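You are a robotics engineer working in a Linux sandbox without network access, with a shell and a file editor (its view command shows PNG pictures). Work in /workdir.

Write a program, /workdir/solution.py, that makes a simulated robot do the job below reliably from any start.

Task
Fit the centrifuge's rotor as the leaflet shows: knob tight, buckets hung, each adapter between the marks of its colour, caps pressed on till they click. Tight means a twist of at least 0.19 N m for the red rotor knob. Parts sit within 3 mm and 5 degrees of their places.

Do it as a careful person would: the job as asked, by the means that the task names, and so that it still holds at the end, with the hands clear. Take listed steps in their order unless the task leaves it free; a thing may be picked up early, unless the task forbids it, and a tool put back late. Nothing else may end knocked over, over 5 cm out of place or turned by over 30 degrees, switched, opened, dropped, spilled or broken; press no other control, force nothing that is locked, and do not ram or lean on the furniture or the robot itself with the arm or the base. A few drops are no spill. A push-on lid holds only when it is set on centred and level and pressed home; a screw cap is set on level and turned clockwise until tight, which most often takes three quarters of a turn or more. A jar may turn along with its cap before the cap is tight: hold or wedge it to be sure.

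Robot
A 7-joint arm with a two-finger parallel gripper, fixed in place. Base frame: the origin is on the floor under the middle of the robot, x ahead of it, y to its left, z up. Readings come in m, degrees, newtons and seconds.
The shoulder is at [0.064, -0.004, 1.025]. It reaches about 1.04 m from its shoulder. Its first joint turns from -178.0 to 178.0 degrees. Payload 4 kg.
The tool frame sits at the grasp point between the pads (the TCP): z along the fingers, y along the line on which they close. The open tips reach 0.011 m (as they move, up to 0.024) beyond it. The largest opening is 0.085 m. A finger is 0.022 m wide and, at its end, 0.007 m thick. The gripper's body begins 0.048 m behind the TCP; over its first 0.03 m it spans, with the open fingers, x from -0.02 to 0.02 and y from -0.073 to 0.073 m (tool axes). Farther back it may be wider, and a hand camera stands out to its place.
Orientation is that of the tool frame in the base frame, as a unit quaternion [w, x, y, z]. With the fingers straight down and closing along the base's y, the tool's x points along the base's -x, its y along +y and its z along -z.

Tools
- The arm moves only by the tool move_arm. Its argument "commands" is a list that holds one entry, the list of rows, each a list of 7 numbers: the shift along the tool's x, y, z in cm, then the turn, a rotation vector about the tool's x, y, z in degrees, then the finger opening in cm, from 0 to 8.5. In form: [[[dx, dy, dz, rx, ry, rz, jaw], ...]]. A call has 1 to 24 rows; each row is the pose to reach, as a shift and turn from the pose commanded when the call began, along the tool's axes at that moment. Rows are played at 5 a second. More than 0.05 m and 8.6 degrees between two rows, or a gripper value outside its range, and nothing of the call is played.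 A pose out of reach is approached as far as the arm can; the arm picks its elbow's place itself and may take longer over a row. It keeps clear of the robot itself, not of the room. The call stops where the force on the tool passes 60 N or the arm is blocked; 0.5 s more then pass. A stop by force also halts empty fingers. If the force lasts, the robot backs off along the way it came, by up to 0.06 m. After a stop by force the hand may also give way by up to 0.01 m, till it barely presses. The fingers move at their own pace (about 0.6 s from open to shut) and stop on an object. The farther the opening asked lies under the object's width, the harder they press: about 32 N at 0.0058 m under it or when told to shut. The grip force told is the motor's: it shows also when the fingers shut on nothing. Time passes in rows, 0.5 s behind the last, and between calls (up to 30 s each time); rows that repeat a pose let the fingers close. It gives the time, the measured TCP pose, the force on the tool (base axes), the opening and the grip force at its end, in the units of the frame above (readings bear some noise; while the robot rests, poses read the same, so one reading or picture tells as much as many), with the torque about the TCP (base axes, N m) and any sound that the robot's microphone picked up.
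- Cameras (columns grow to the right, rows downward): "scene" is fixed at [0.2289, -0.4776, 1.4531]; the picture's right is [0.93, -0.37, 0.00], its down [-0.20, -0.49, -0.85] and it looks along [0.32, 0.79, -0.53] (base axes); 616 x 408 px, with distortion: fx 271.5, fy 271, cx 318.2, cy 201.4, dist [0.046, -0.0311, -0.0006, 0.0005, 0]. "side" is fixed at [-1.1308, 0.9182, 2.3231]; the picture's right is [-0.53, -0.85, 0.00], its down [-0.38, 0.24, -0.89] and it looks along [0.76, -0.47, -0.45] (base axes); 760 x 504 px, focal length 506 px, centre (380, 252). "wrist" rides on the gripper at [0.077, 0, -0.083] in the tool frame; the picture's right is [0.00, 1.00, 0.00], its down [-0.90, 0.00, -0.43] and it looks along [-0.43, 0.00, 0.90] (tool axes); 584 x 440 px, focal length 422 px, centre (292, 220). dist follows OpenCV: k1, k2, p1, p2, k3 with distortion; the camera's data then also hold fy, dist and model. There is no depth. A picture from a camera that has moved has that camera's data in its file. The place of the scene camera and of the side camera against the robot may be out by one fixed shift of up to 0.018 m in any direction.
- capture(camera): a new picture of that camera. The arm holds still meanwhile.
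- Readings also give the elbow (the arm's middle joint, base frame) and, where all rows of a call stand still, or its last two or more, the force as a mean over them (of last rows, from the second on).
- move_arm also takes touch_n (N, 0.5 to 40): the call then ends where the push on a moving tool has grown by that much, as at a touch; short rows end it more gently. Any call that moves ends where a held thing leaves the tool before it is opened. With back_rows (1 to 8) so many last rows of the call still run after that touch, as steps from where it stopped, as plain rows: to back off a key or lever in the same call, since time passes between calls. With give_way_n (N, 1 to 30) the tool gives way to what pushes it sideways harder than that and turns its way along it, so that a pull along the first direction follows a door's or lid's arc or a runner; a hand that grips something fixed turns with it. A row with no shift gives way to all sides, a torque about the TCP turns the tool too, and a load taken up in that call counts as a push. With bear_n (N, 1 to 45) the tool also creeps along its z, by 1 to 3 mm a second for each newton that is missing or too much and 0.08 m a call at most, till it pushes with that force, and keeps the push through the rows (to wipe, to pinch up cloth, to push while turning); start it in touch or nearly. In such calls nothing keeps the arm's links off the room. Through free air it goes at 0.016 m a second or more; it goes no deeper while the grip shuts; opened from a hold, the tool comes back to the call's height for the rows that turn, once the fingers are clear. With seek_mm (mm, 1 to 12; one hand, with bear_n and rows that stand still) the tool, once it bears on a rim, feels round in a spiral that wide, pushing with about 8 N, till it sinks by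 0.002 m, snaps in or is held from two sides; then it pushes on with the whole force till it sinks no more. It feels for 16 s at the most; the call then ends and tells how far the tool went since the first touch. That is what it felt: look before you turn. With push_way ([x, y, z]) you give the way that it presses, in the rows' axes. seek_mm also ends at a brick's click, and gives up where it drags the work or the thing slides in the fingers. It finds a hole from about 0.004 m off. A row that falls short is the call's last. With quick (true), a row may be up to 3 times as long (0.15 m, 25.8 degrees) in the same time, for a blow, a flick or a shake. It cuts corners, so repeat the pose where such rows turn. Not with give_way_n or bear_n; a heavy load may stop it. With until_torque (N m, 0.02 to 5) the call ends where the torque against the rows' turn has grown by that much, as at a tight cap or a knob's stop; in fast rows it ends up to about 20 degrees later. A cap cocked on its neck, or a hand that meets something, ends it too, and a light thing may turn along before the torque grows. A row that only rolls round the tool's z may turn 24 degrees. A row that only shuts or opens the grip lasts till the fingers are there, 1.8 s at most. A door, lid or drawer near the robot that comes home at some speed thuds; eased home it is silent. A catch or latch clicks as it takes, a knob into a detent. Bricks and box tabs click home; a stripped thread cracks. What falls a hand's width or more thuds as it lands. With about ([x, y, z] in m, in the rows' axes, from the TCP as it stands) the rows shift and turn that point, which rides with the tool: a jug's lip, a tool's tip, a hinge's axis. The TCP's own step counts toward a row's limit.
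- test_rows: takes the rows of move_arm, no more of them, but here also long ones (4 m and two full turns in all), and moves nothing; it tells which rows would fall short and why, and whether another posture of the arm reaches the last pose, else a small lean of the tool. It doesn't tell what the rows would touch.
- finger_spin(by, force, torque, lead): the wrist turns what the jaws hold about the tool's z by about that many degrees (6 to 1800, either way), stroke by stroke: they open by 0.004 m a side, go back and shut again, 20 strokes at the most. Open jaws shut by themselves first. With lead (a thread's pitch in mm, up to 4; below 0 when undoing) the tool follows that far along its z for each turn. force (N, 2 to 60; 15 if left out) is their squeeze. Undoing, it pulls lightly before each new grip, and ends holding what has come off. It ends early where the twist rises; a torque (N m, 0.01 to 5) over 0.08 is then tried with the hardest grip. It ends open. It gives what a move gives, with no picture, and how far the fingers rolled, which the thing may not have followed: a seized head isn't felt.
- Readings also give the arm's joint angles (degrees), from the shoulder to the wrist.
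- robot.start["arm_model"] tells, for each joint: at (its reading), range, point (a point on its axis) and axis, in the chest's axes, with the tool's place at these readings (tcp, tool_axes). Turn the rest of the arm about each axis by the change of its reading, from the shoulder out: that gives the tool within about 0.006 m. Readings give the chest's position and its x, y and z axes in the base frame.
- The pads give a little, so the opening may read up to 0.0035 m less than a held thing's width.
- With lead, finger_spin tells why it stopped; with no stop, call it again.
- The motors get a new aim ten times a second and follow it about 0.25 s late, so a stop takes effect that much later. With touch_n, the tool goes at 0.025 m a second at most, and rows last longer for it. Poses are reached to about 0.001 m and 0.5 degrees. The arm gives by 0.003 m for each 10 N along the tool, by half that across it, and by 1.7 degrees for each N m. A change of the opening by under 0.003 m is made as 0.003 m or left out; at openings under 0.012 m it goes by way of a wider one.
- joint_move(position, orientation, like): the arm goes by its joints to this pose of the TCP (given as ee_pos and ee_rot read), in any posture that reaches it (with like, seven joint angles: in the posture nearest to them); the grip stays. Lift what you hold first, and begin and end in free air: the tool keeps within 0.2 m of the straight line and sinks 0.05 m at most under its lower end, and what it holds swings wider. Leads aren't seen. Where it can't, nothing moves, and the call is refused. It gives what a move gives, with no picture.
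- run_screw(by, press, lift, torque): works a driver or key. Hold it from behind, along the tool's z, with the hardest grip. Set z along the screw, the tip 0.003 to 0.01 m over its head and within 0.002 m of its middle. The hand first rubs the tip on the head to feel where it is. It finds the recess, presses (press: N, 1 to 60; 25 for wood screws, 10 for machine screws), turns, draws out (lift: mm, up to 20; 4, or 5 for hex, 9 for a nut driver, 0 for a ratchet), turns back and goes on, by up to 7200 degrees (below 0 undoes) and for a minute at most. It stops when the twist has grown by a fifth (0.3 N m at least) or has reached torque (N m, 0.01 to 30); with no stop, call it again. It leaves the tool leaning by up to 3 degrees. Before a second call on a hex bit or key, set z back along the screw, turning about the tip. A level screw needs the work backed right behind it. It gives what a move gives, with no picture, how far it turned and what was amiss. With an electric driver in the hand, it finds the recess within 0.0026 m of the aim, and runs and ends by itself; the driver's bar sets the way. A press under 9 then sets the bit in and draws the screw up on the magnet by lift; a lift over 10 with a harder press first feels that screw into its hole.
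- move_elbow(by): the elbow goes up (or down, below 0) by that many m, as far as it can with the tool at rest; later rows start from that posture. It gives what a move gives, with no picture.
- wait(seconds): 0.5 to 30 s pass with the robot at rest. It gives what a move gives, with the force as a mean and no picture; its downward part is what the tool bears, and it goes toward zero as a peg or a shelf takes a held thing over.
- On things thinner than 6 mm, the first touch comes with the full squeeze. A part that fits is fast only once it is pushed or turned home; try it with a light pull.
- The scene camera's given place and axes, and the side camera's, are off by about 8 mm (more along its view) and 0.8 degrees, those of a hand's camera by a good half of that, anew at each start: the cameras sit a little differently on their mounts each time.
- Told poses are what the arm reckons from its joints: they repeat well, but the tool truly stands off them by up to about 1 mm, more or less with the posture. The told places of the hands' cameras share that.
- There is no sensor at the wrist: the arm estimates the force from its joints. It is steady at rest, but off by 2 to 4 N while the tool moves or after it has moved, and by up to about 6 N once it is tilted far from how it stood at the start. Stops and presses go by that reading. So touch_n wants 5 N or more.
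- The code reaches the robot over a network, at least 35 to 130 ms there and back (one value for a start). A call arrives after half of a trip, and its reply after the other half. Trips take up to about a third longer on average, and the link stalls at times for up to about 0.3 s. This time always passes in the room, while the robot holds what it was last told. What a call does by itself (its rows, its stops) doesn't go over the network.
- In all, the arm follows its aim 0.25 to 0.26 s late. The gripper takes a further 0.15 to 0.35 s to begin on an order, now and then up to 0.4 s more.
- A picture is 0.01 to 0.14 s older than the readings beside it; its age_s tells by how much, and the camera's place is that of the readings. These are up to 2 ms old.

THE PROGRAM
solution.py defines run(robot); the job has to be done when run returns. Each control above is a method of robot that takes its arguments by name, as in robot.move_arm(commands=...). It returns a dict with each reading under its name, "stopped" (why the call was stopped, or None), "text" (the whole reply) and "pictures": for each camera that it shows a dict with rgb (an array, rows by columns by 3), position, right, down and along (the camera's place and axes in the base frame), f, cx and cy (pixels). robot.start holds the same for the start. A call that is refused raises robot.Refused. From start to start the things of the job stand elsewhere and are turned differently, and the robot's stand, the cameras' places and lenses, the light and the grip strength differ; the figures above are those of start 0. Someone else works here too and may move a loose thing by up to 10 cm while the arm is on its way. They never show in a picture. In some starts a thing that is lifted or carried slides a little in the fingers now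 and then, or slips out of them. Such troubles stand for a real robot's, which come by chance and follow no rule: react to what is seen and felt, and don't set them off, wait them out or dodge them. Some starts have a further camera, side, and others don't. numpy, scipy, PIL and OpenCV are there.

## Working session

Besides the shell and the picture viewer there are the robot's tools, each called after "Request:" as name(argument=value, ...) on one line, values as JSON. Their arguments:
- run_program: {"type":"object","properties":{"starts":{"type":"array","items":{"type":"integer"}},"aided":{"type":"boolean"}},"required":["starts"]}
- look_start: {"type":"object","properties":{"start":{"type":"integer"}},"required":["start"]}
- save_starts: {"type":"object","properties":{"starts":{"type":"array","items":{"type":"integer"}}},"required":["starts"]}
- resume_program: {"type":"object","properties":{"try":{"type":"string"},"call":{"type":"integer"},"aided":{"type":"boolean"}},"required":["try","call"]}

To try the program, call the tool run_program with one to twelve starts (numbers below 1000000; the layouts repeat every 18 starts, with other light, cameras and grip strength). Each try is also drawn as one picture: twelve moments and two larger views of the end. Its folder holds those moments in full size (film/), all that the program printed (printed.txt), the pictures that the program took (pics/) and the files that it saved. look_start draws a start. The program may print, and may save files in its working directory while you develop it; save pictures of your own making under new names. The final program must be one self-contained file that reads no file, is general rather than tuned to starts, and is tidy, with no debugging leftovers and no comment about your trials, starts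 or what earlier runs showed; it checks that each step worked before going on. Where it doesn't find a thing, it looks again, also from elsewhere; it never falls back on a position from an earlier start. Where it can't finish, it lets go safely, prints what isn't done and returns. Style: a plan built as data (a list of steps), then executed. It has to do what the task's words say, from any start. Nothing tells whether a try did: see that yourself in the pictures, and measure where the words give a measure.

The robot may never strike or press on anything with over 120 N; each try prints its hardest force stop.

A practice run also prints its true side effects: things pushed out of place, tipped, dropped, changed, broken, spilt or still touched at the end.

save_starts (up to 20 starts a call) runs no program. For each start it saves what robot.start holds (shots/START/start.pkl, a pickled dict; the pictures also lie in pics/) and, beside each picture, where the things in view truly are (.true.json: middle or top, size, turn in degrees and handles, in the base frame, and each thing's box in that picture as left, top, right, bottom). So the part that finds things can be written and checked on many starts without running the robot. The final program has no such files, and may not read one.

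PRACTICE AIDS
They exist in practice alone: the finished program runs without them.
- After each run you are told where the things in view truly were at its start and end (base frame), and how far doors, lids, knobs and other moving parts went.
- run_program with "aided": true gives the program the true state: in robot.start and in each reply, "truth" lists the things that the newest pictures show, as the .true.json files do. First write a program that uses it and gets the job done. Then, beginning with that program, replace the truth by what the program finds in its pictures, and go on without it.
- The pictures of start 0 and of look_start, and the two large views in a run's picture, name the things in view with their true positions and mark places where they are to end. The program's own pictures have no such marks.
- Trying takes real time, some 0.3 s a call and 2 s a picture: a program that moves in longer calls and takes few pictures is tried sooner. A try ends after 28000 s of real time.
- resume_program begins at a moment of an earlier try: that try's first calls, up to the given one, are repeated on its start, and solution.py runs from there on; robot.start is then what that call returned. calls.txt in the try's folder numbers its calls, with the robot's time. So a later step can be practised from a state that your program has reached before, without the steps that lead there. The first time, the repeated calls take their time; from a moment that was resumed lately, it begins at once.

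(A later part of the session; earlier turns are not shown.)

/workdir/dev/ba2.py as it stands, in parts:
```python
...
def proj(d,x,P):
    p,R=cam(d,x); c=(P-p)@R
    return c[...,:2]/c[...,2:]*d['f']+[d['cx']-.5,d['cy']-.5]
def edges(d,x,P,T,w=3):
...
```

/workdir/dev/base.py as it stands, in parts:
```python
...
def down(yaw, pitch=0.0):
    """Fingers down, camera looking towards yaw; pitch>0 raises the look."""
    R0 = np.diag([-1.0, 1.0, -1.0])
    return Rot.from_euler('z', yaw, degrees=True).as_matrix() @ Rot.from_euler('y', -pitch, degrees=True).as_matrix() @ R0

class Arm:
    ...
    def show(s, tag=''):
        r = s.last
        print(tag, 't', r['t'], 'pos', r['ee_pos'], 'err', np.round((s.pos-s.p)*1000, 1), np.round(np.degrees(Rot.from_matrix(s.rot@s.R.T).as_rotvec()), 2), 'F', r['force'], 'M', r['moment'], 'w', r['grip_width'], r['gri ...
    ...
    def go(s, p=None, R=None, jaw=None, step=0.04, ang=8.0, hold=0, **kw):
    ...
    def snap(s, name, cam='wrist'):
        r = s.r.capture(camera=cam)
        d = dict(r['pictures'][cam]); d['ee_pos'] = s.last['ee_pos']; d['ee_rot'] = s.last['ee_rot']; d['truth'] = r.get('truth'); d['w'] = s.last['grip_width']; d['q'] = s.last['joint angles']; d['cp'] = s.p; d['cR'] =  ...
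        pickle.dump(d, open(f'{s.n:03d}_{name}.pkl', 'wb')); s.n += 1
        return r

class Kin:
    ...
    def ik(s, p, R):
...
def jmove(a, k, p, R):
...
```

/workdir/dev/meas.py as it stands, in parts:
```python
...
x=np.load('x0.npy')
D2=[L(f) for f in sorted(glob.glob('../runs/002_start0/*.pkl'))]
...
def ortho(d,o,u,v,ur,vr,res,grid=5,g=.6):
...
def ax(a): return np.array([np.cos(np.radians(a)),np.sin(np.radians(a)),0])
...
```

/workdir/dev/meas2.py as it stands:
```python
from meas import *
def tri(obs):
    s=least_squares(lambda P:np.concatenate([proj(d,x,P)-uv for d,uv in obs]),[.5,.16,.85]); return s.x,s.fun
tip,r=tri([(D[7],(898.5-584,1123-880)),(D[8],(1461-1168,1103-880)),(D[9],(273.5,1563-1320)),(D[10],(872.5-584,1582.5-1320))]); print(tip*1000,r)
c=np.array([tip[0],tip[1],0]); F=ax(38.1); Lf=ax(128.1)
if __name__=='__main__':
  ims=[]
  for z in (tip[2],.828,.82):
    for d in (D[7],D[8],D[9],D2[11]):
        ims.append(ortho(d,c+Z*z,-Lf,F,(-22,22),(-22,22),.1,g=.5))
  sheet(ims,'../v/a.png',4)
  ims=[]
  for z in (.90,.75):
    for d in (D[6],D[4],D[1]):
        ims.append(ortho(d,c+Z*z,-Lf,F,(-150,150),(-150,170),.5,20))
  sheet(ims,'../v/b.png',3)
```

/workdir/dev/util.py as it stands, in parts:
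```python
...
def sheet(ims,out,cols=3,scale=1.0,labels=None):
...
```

View /workdir/v/a.png

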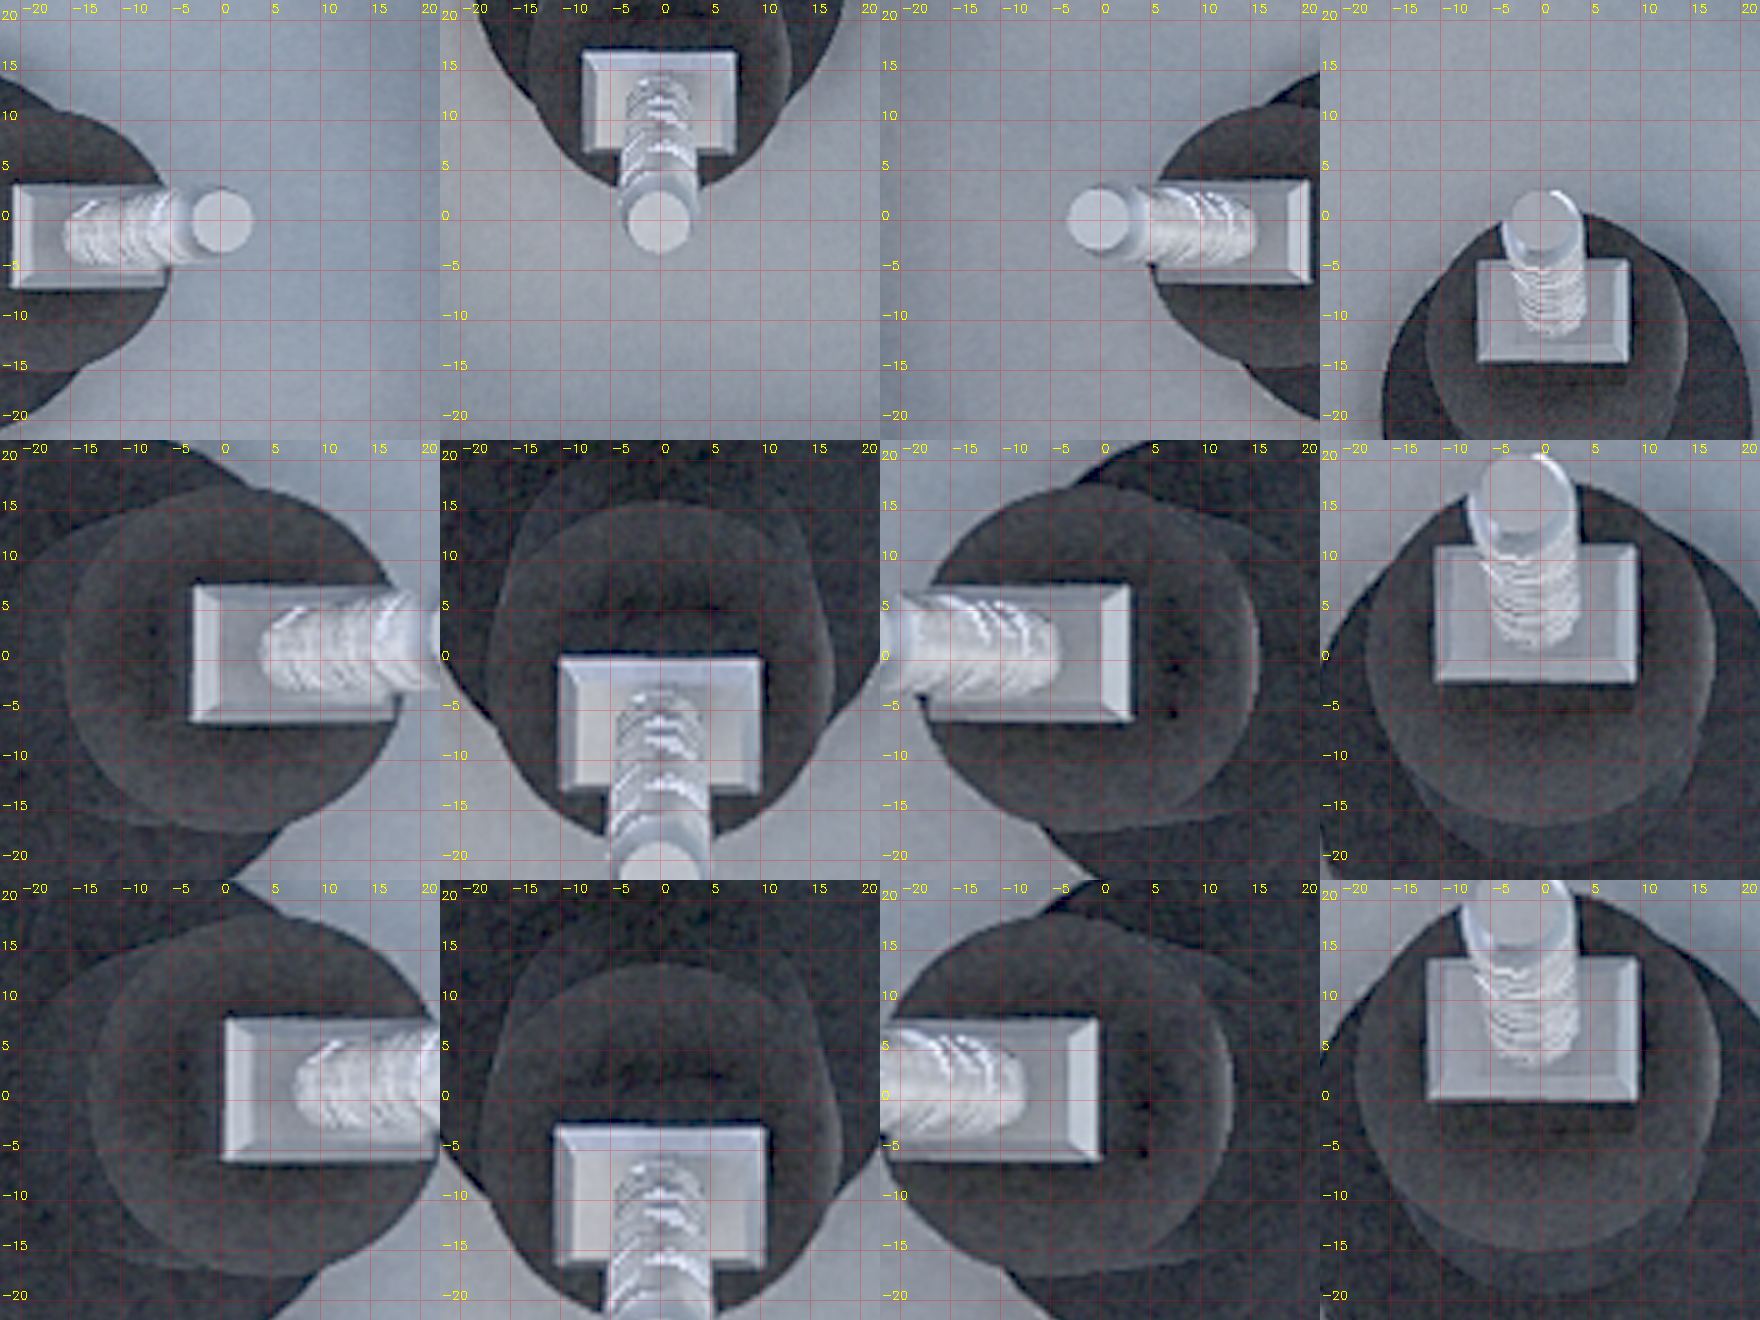

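View /workdir/v/b.png

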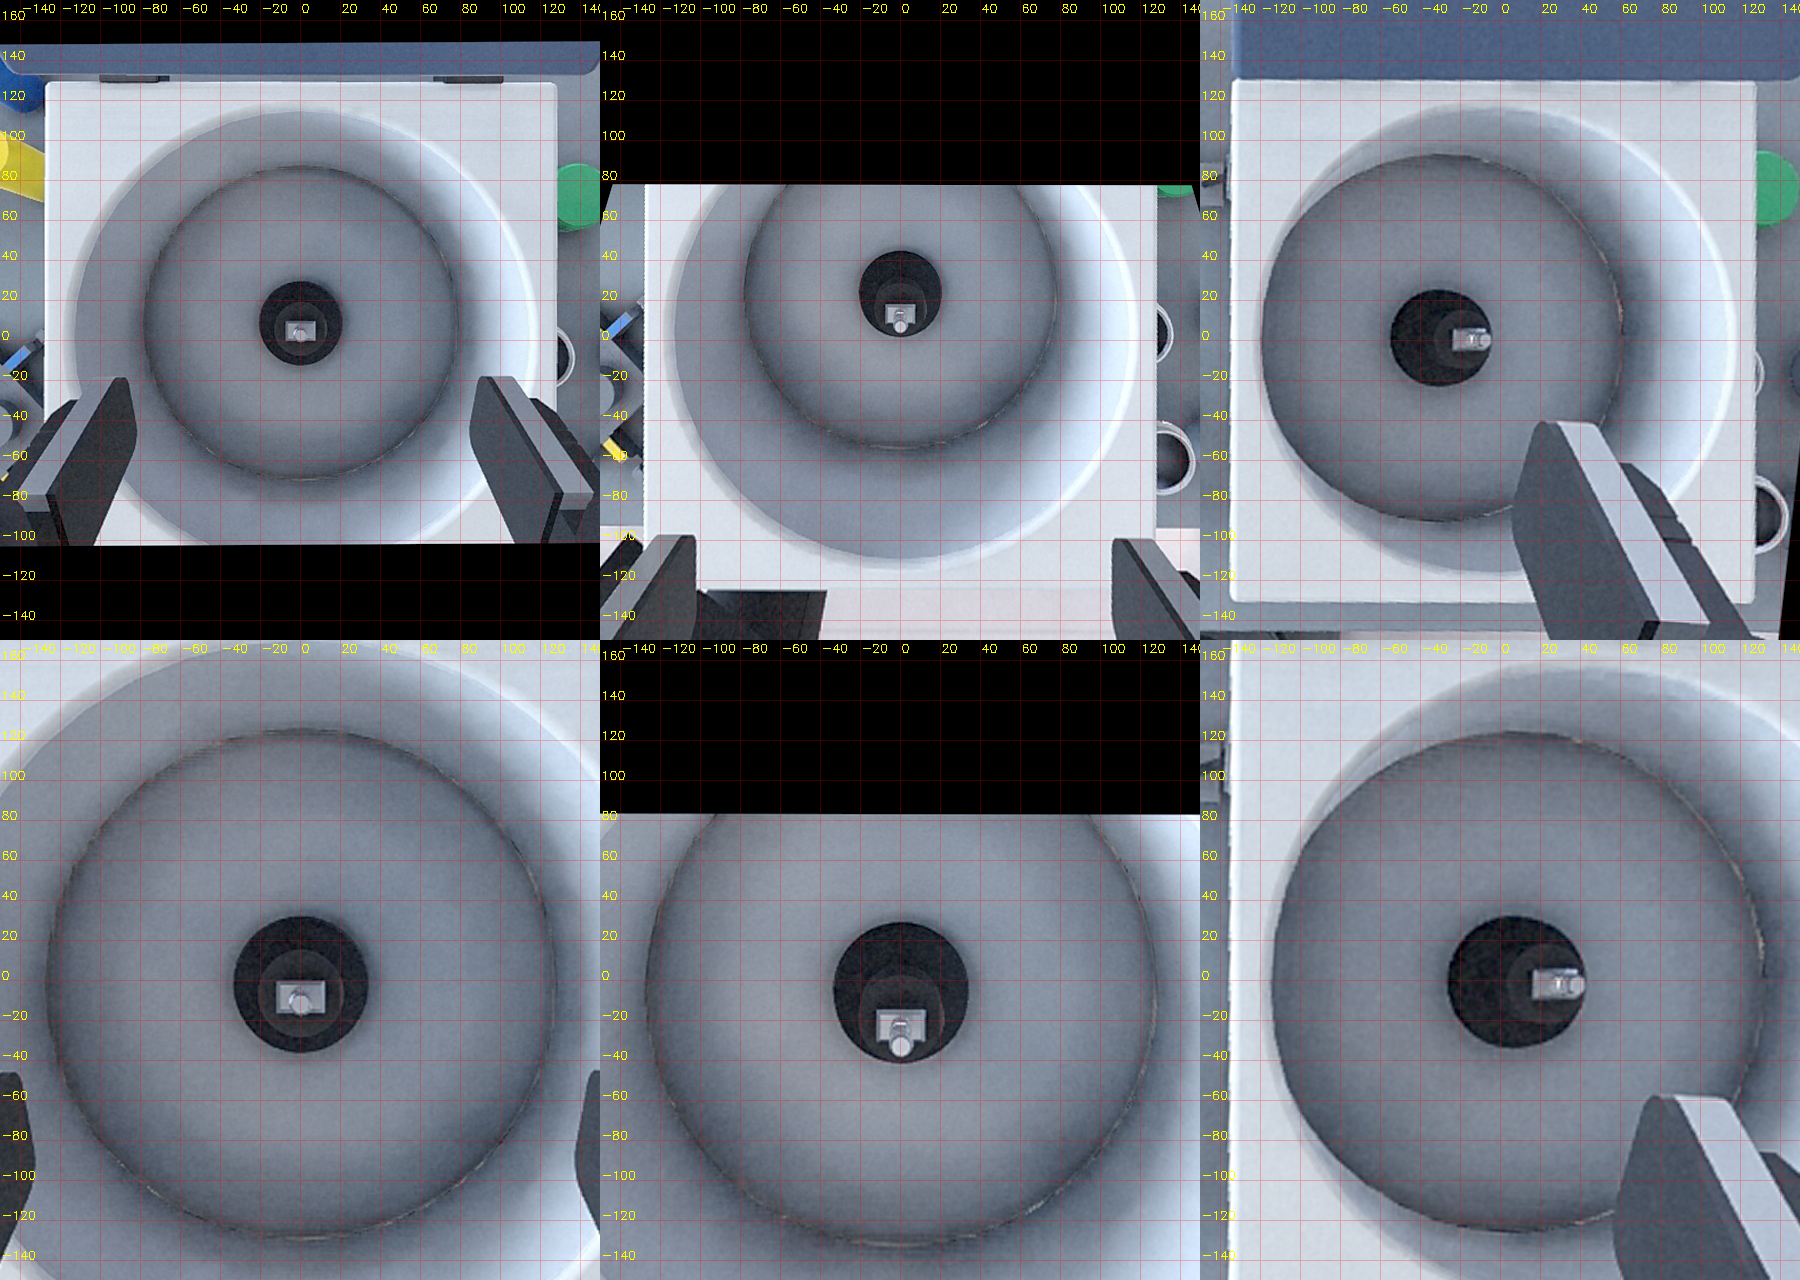

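```bash
cd /workdir/dev && cat > meas3.py <<'EOF'
from meas2 import *
def fitg(V,model,g,ws=(8,4,2,1.5),name='',thr=4):
    g=np.array(g,float)
    for w in ws:
        P,T=model(g); E=[edges(d,x,P,T,w) for d in V]
        def fun(g):
            P,T=model(g)
            return np.concatenate([(((proj(d,x,P)-e[0])*e[1]).sum(1))[e[2]>thr] for d,e in zip(V,E)])
        s=least_squares(fun,g,loss='cauchy',f_scale=.15*w,x_scale=1e-3); g=s.x
    print(name,g*1000,'med',np.median(abs(s.fun)),len(s.fun)); return g
def circ(g,n=72):
    a=np.arange(n)*2*np.pi/n
    return g[:3]+g[3]*np.c_[np.cos(a),np.sin(a),0*a],np.c_[-np.sin(a),np.cos(a),0*a]
def rect(g):
    P=[];T=[]
    for k in range(4):
        R=Rot.from_euler('z',g[3]+k*np.pi/2).as_matrix()
        for t in np.linspace(-.85,.85,15): P.append(g[:3]+R@[g[4+k%2],t*g[5-k%2],0]);T.append(R[:,1])
    return np.array(P),np.array(T)
if __name__=='__main__':
  fitg([D[i] for i in (3,4,5,6,11,1)],rect,[*c[:2],.885,np.radians(38.2),.135,.135],name='top')
  fitg([D[i] for i in (3,4,5,6,7,8,9,10,11)],rect,[*c[:2],.843,np.radians(38.2),.006,.009],(3,2,1.5),name='key',thr=15)
  fitg([D[i] for i in (3,4,5,6,7,8,9,10,11)],circ,[*c[:2],.765,.121],name='floor')
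  fitg([D[i] for i in (3,4,5,6,11)],circ,[*c[:2],.785,.03],name='cone')
  fitg([D[i] for i in (3,4,5,6,11,1)],circ,[*c[:2],.885,.121],name='rim')
  fitg([D[i] for i in (7,8,9,10)],circ,[*tip,.003],(2,1.5),name='tip')
  for r in (.0185,.008): fitg([D[18],D[19],D[20],D[12],D2[8],D2[9]],circ,[.397,.509,.826,r],(3,2,1.5),name='yel')
  for r in (.0185,.0145): fitg([D[18],D[20],D2[8],D2[9]],circ,[.331,.541,.826,r],(3,2,1.5),name='blue')
  for r in (.016,.004): fitg([D[12],D[16],D[17],D2[6],D2[7]],circ,[.212,.402,.76,r],(3,2,1.5),name='knob')
  for r,z in ((.019,.816),(.022,.816),(.025,.809)): fitg([D[21],D[22],D[23],D2[15],D2[17]],circ,[.584,-.119,z,r],(2,2,1.5),name='buck')
  for r,z in ((.0255,.764),): fitg([D[22],D[0],D2[18]],circ,[.684,-.23,z,r],(2,2,1.5),name='cap')
  ims=[ortho(d,[.584,-.119,.816],ax(0),ax(90),(-40,40),(-40,40),.14,g=.8) for d in (D2[15],D2[17],D[23])]+[ortho(D2[18],[.684,-.23,.766],ax(0),ax(90),(-40,40),(-40,40),.14,g=.8),ortho(D2[8],[.397,.509,.826],ax(0),ax(90),(-40,40),(-40,40),.14,g=.8),ortho(D2[8],[.331,.541,.826],ax(0),ax(90),(-40,40),(-40,40),.14,g=.8)]
  sheet(ims,'../v/a.png',3)
EOF
python3 meas3.py
```

```text
[524.362 163.818 873.402] [ 0.108 -0.359 -0.186  0.461 -0.147 -0.148 -0.418  0.04 ]
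top [524.279 163.595 887.297 662.42  134.901 134.977] med 0.23988816691435455 198
key [524.308 163.688 843.929 663.135   6.081   9.119] med 0.21832977161815453 513
floor [524.389 163.477 774.808 119.919] med 0.4951965970210007 485
cone [524.355 163.565 775.172  31.991] med 0.2755451388143966 360
rim [524.908 162.954 885.849 120.348] med 0.456747358006163 304
tip [524.303 163.772 873.647   3.008] med 0.22851950853659966 288
yel [396.788 508.896 825.133  18.429] med 0.3351738877905042 386
yel [396.851 508.825 824.302   8.473] med 0.2523525868443476 374
blue [330.47  541.152 824.132  18.354] med 0.25799340497762147 288
blue [330.666 540.858 823.666  14.52 ] med 0.18217468146006902 288
knob [211.96  402.273 759.464  15.751] med 0.33029812336667674 360
knob [212.077 402.293 759.659   4.143] med 0.20799987487441232 360
buck [ 584.196 -119.157  813.823   19.254] med 0.35347560047867554 360
buck [ 583.698 -119.633  817.127   21.183] med 0.505575644896679 359
buck [ 584.006 -119.369  808.842   24.898] med 0.3487284943205737 359
cap [ 684.084 -229.905  763.756   25.487] med 0.2476499611618465 216
```

View /workdir/v/a.png

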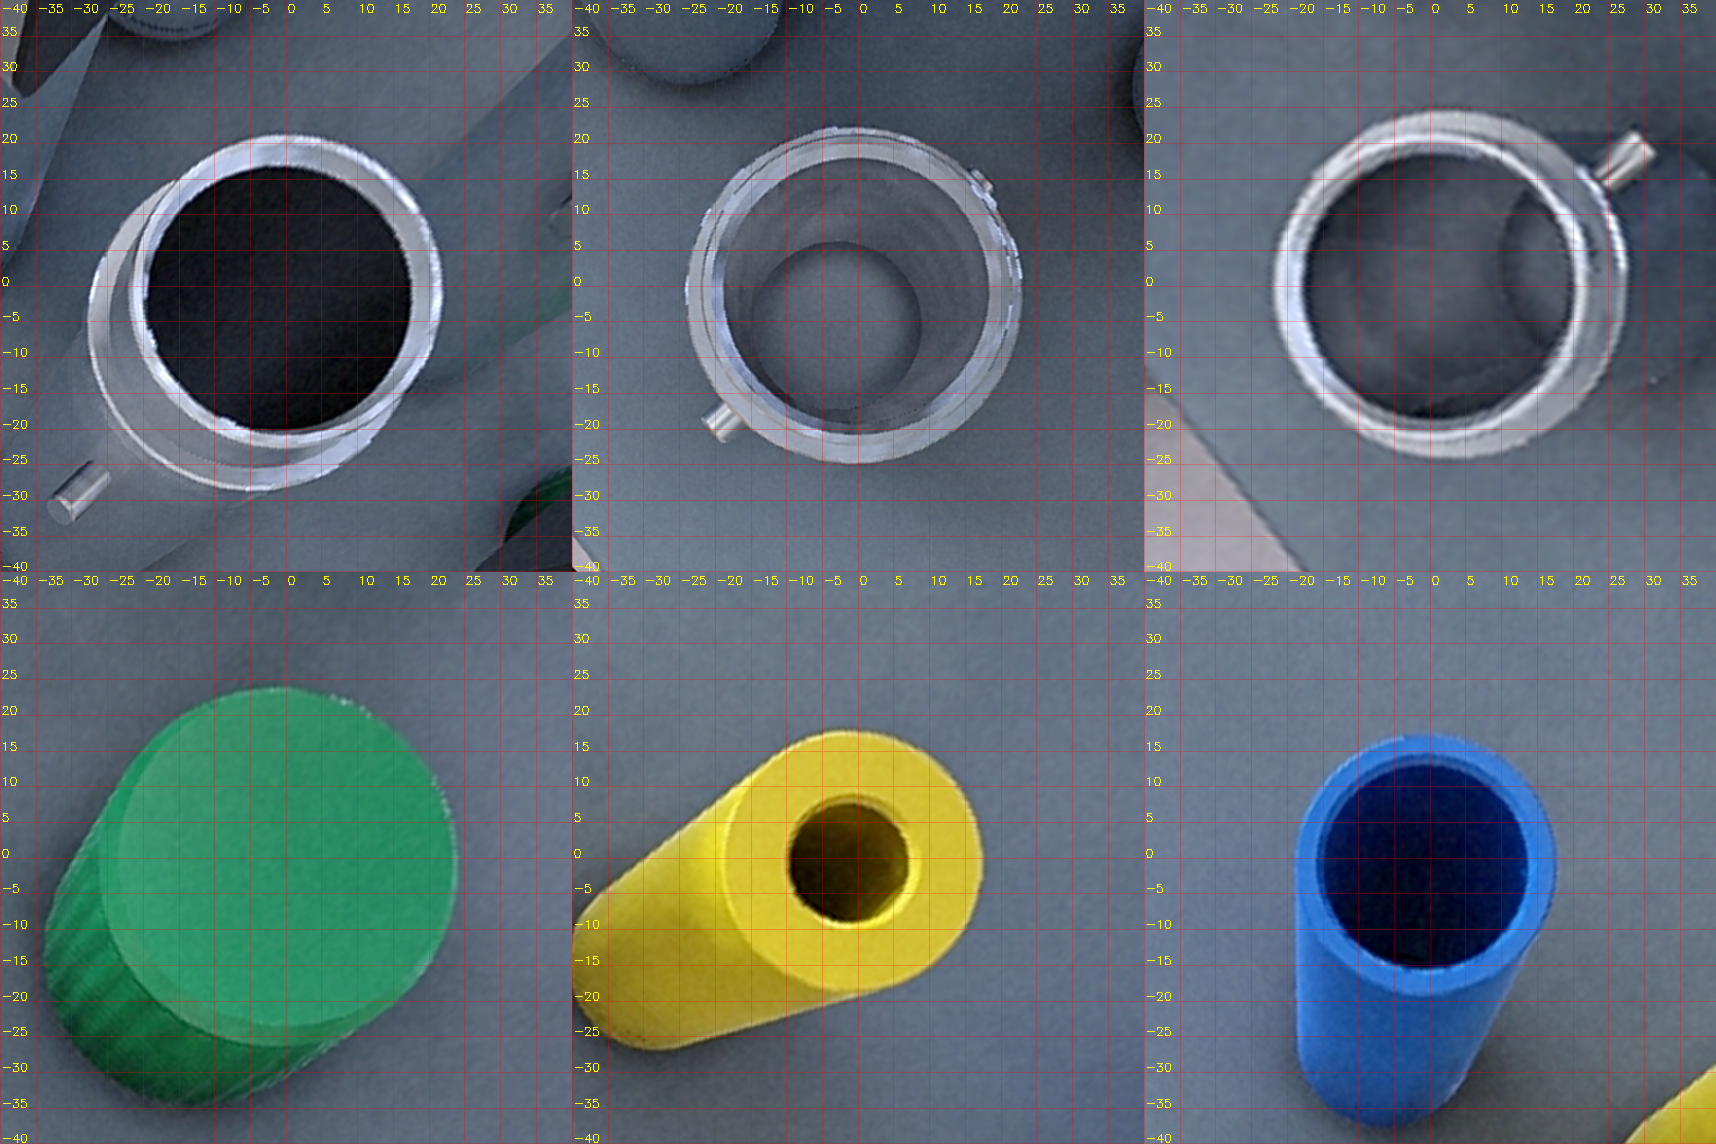

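```bash
cd /workdir && cat > dev/e3.py <<'EOF'
def run(robot):
    a = Arm(robot); k = Kin(robot.start)
    s = robot.start['pictures']['scene']
    p = s['position']+s['along']*0.33+s['down']*0.09+s['right']*0.08
    jmove(a, k, [0.45, -0.15, 1.2], down(180))
    z = s['down']; v = s['along']*0.33+s['right']*0.08; v /= np.linalg.norm(v); x = np.cross(z, v)
    R = Rot.from_matrix(np.c_[x, np.cross(z, x), z]).as_matrix()
    print(k.ik(p, R))
    R2 = down(np.degrees(np.arctan2(v[1], v[0]))+90)
    p = s['position']+np.array([0.17, 0.25, -0.12])
    y = np.degrees(np.arctan2(0.25, 0.17))
    print(k.ik(p, down(y+90)))
    jmove(a, k, p, down(y+90)); a.snap('g', 'scene')
    a.go(jaw=0, hold=3); a.snap('g', 'scene')
    jmove(a, k, p, down(y+180))
    for j in (0, 3.7, 6, 8.5):
        a.go(jaw=j, hold=3); a.show(); a.snap('g', 'scene')
    jmove(a, k, [0.3, -0.3, 1.1], down(45))
    for j in (8.5, 7.5, 6.5, 5.5, 4.8, 3.5, 3.0, 1.5, 0):
        a.go(jaw=j, hold=3); a.show(); a.snap('f')
EOF
cat dev/base.py dev/e3.py > solution.py; cd dev; python3 -c "
from base import *
st=pickle.load(open(f'../shots/0/start.pkl','rb')); k=Kin(st); s=st['pictures']['scene']
p = s['position']+np.array([0.17, 0.25, -0.12]);y = np.degrees(np.arctan2(0.25, 0.17))
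print(k.ik(p, down(y+90)),k.ik(p, down(y+180)))"
```

```text
None None
```

Request:
run_program(starts=[0], aided=true)

```text
start 0: the program crashed; ended at 9 s after 1 calls; force stops 0; side effects: none; picture: runs/004_start0/film.png
truly, at the start (base frame, m): rotor middle [0.313, 0.303, 0.755], turned 81.0 degrees; rotor bucket middle [0.55, -0.043, 0.778], turned -59.0 degrees; yellow tube adapter middle [0.486, 0.4, 0.783], turned 22.0 degrees; rotor bucket middle [0.584, -0.119, 0.778], turned -47.0 degrees; blue tube adapter middle [0.531, 0.463, 0.783], turned -49.0 degrees; rotor bucket middle [0.609, 0.023, 0.778], turned -42.0 degrees; yellow tube adapter middle [0.397, 0.509, 0.783], turned -61.0 degrees; rotor bucket middle [0.672, -0.065, 0.778], turned -42.0 degrees; blue tube adapter middle [0.331, 0.541, 0.783], turned -64.0 degrees; red rotor knob middle [0.212, 0.402, 0.75], turned -38.0 degrees; green bucket cap middle [0.736, 0.054, 0.753], turned -47.0 degrees; green bucket cap middle [0.832, 0.0, 0.753], turned 119.0 degrees; green bucket cap middle [0.684, -0.23, 0.753], turned 175.0 degrees; green bucket cap middle [0.72, -0.131, 0.753], turned -109.0 degrees; swing-out centrifuge lid middle [0.672, 0.279, 1.038], turned to 115.0 degrees (shut 0.0, open 115.0)
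truly, at the end (base frame, m): rotor middle [0.313, 0.303, 0.755], turned 81.0 degrees; rotor bucket middle [0.55, -0.043, 0.778], turned -59.0 degrees; yellow tube adapter middle [0.486, 0.4, 0.783], turned 22.0 degrees; rotor bucket middle [0.584, -0.119, 0.778], turned -47.0 degrees; blue tube adapter middle [0.531, 0.463, 0.783], turned -49.0 degrees; rotor bucket middle [0.609, 0.023, 0.778], turned -42.0 degrees; yellow tube adapter middle [0.397, 0.509, 0.783], turned -61.0 degrees; rotor bucket middle [0.672, -0.065, 0.778], turned -42.0 degrees; blue tube adapter middle [0.331, 0.541, 0.783], turned -64.0 degrees; red rotor knob middle [0.212, 0.402, 0.75], turned -38.0 degrees; green bucket cap middle [0.736, 0.054, 0.753], turned -47.0 degrees; green bucket cap middle [0.832, 0.0, 0.753], turned 119.0 degrees; green bucket cap middle [0.684, -0.23, 0.753], turned 175.0 degrees; green bucket cap middle [0.72, -0.131, 0.753], turned -109.0 degrees
truly, parts that move: swing-out centrifuge lid turns from 0 (shut) to 115 (open) degrees: 115 at the start, 115 to 115 on the way, 115 at the end
J t 8.6 pos [0.4503, -0.15, 1.2] err [0.3 0.  0. ] [ 0.    0.   -0.11] F [-0.6, 0.9, 0.1] M [-0.15, -0.09, -0.12] w 0.0853 0.0 stop None 
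     [-21.2  15.7   0.   59.6  -0.  104.7  21.2] [-19.4, 15.6, 2.7, 59.7, -0.8, 104.7, 21.8]
[-19.83022997  14.00291394   0.          70.2981404   32.21250876
  95.86854064 -12.27537074]
None
Traceback (most recent call last):
  File "solution.py", line 109, in run
    jmove(a, k, p, down(y+90)); a.snap('g', 'scene')
    ~~~~~^^^^^^^^^^^^^^^^^^^^^
  File "solution.py", line 92, in jmove
    a.last = a.r.joint_move(position=[float(v) for v in p], orientation=[float(v) for v in (w, x, y, z)], like=[float(v) for v in q])
                                                                                                                                  ^
TypeError: 'NoneType' object is not iterable
```

```bash
cd /workdir && cat > dev/e3.py <<'EOF'
def poses(s):
    v = s['along']*0.30+s['right']*0.05
    p = s['position']+v+s['down']*0.09
    z = s['down']; v /= np.linalg.norm(v); x = np.cross(z, v)
    R = Rot.from_matrix(np.c_[x, np.cross(z, x), z]).as_matrix()
    return p, R, R@Rot.from_euler('z', -90, degrees=True).as_matrix()
def run(robot):
    a = Arm(robot); k = Kin(robot.start)
    p, R, R2 = poses(robot.start['pictures']['scene'])
    jmove(a, k, [0.45, -0.15, 1.2], down(180))
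    jmove(a, k, p, R); a.snap('g', 'scene')
    a.go(jaw=0, hold=3); a.snap('g', 'scene')
    jmove(a, k, p, R2)
    for j in (0, 3.7, 6, 8.5):
        a.go(jaw=j, hold=3); a.show(); a.snap('g', 'scene')
    jmove(a, k, [0.3, -0.3, 1.1], down(45))
    for j in (8.5, 7.5, 6.5, 5.5, 4.8, 3.5, 3.0, 1.5, 0):
        a.go(jaw=j, hold=3); a.show(); a.snap('f')
EOF
cat dev/base.py dev/e3.py > solution.py; python3 -c "
from solution import *
st=pickle.load(open(f'shots/0/start.pkl','rb')); k=Kin(st); p,R,R2=poses(st['pictures']['scene'])
print(k.ik(p, R),k.ik(p, R2))"
```

```text
[-23.4646056    9.9589519    0.          72.5520868   32.19360712
  95.45819482  -4.08225033] [-23.45290408   9.95173029   0.          72.57017136  32.19364175
  95.4551848   85.90207463]
```

Request:
run_program(starts=[0], aided=true)

```text
start 0: the program ran to its end; ended at 52 s after 33 calls; force stops 0; side effects: none; picture: runs/005_start0/film.png
truly, at the start (base frame, m): rotor middle [0.313, 0.303, 0.755], turned 81.0 degrees; rotor bucket middle [0.55, -0.043, 0.778], turned -59.0 degrees; yellow tube adapter middle [0.486, 0.4, 0.783], turned 22.0 degrees; rotor bucket middle [0.584, -0.119, 0.778], turned -47.0 degrees; blue tube adapter middle [0.531, 0.463, 0.783], turned -49.0 degrees; rotor bucket middle [0.609, 0.023, 0.778], turned -42.0 degrees; yellow tube adapter middle [0.397, 0.509, 0.783], turned -61.0 degrees; rotor bucket middle [0.672, -0.065, 0.778], turned -42.0 degrees; blue tube adapter middle [0.331, 0.541, 0.783], turned -64.0 degrees; red rotor knob middle [0.212, 0.402, 0.75], turned -38.0 degrees; green bucket cap middle [0.736, 0.054, 0.753], turned -47.0 degrees; green bucket cap middle [0.832, 0.0, 0.753], turned 119.0 degrees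; green bucket cap middle [0.684, -0.23, 0.753], turned 175.0 degrees; green bucket cap middle [0.72, -0.131, 0.753], turned -109.0 degrees; swing-out centrifuge lid middle [0.672, 0.279, 1.038], turned to 115.0 degrees (shut 0.0, open 115.0)
truly, at the end (base frame, m): rotor middle [0.313, 0.303, 0.755], turned 81.0 degrees; rotor bucket middle [0.55, -0.043, 0.778], turned -59.0 degrees; yellow tube adapter middle [0.486, 0.4, 0.783], turned 22.0 degrees; rotor bucket middle [0.584, -0.119, 0.778], turned -47.0 degrees; blue tube adapter middle [0.531, 0.463, 0.783], turned -49.0 degrees; rotor bucket middle [0.609, 0.023, 0.778], turned -42.0 degrees; yellow tube adapter middle [0.397, 0.509, 0.783], turned -61.0 degrees; rotor bucket middle [0.672, -0.065, 0.778], turned -42.0 degrees; blue tube adapter middle [0.331, 0.541, 0.783], turned -64.0 degrees; red rotor knob middle [0.212, 0.402, 0.75], turned -38.0 degrees; green bucket cap middle [0.736, 0.054, 0.753], turned -47.0 degrees; green bucket cap middle [0.832, 0.0, 0.753], turned 119.0 degrees; green bucket cap middle [0.684, -0.23, 0.753], turned 175.0 degrees; green bucket cap middle [0.72, -0.131, 0.753], turned -109.0 degrees
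truly, parts that move: swing-out centrifuge lid turns from 0 (shut) to 115 (open) degrees: 115 at the start, 115 to 115 on the way, 115 at the end
] F [0.2, 1.9, 1.0] M [-0.29, -0.03, -0.18] w 0.0853 0.2 stop None 
     [-23.5  10.    0.   72.6  32.2  95.5  -4.1] [-20.4, 10.0, 4.1, 72.5, 31.3, 95.2, -3.4]
J t 18.8 pos [0.3522, -0.3047, 1.2177] err [ 0.1 -0.3  0.1] [ 0.01 -0.01 -0.04] F [0.0, -2.3, 0.8] M [0.14, -0.07, -0.21] w 0.0 23.0 stop None 
     [-23.5  10.    0.   72.6  32.2  95.5  85.9] [-26.2, 10.2, -3.4, 72.3, 32.8, 95.9, 85.4]
 t 20.2 pos [0.3522, -0.3047, 1.2178] err [ 0.1 -0.3  0.2] [-0.02 -0.03 -0.13] F [0.0, -2.3, 0.7] M [0.13, -0.07, -0.21] w 0.0 23.3 stop None 
 t 22.3 pos [0.3522, -0.3047, 1.2178] err [ 0.1 -0.3  0.2] [-0.02 -0.03 -0.13] F [0.0, -2.2, 0.8] M [0.12, -0.07, -0.21] w 0.0367 0.0 stop None 
 t 24.1 pos [0.3523, -0.3047, 1.2178] err [ 0.2 -0.3  0.2] [-0.02 -0.03 -0.13] F [-0.1, -2.3, 0.7] M [0.13, -0.08, -0.21] w 0.0601 0.1 stop None 
 t 26.2 pos [0.3522, -0.3047, 1.2177] err [ 0.1 -0.3  0.1] [-0.02 -0.03 -0.13] F [0.0, -2.3, 0.7] M [0.14, -0.07, -0.22] w 0.085 0.0 stop None 
J t 35.6 pos [0.2996, -0.3002, 1.1005] err [-0.4 -0.2  0.5] [-0.3   0.12  0.18] F [0.4, -2.3, 1.9] M [0.44, 0.07, -0.06] w 0.085 0.0 stop None 
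     [-51.5   9.7   0.   85.7  -0.   84.5 -83.4] [-49.0, 9.6, 3.0, 85.8, -0.2, 84.5, -82.9]
 t 37.0 pos [0.2997, -0.3002, 1.1005] err [-0.3 -0.2  0.5] [-0.19  0.17  0.18] F [0.4, -2.1, 1.9] M [0.41, 0.06, -0.06] w 0.085 0.0 stop None 
 t 38.7 pos [0.2998, -0.2999, 1.1002] err [-0.2  0.1  0.2] [ 0.15 -0.06  0.18] F [0.1, -2.6, 2.3] M [0.51, 0.05, -0.06] w 0.0749 0.0 stop None 
 t 40.5 pos [0.2998, -0.2999, 1.1002] err [-0.2  0.1  0.2] [ 0.15 -0.06  0.18] F [0.2, -2.6, 2.3] M [0.51, 0.06, -0.06] w 0.0648 0.0 stop None 
 t 42.4 pos [0.2998, -0.2999, 1.1002] err [-0.2  0.1  0.2] [ 0.15 -0.06  0.18] F [0.3, -2.5, 2.3] M [0.5, 0.07, -0.07] w 0.0547 0.1 stop None 
 t 44.1 pos [0.2998, -0.2999, 1.1002] err [-0.2  0.1  0.2] [ 0.15 -0.06  0.18] F [0.4, -2.6, 2.4] M [0.5, 0.08, -0.06] w 0.0479 0.0 stop None 
 t 46.0 pos [0.2998, -0.2999, 1.1002] err [-0.2  0.1  0.2] [ 0.15 -0.06  0.18] F [0.2, -2.6, 2.2] M [0.51, 0.06, -0.06] w 0.0349 0.1 stop None 
 t 47.6 pos [0.2998, -0.2999, 1.1002] err [-0.2  0.1  0.2] [ 0.15 -0.06  0.18] F [0.4, -2.5, 2.4] M [0.5, 0.08, -0.06] w 0.0299 0.1 stop None 
 t 49.7 pos [0.2998, -0.2999, 1.1002] err [-0.2  0.1  0.2] [ 0.15 -0.06  0.18] F [0.3, -2.5, 2.4] M [0.5, 0.07, -0.07] w 0.0148 0.1 stop None 
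 t 51.4 pos [0.2998, -0.2999, 1.1002] err [-0.2  0.1  0.2] [ 0.15 -0.06  0.18] F [0.3, -2.4, 2.2] M [0.49, 0.07, -0.07] w 0.0 25.1 stop None
```

```bash
cd /workdir/dev && cat > meas4.py <<'EOF'
import meas
from meas import *
G=[L(f) for f in sorted(glob.glob('../runs/005_start0/*.pkl'))]
for d in G: d['Rc']=np.array([d['right'],d['down'],d['along']]).T
x0=meas.x.copy(); meas.x=np.zeros(6); ims=[]
for i,d in enumerate(G[:6]):
    R=d['cR']; ims.append(ortho(d,d['cp'],R[:,0] if i<2 else R[:,1],-R[:,2],(-130,130),(-40,260),.45,20,g=.55))
sheet(ims,'../v/a.png',3)
sheet([gam(d['rgb'],.7) for d in G[6:]],'../v/b.png',3,1,[d['w'] for d in G[6:]])
EOF
python3 meas4.py
```

```text
(no output)
```

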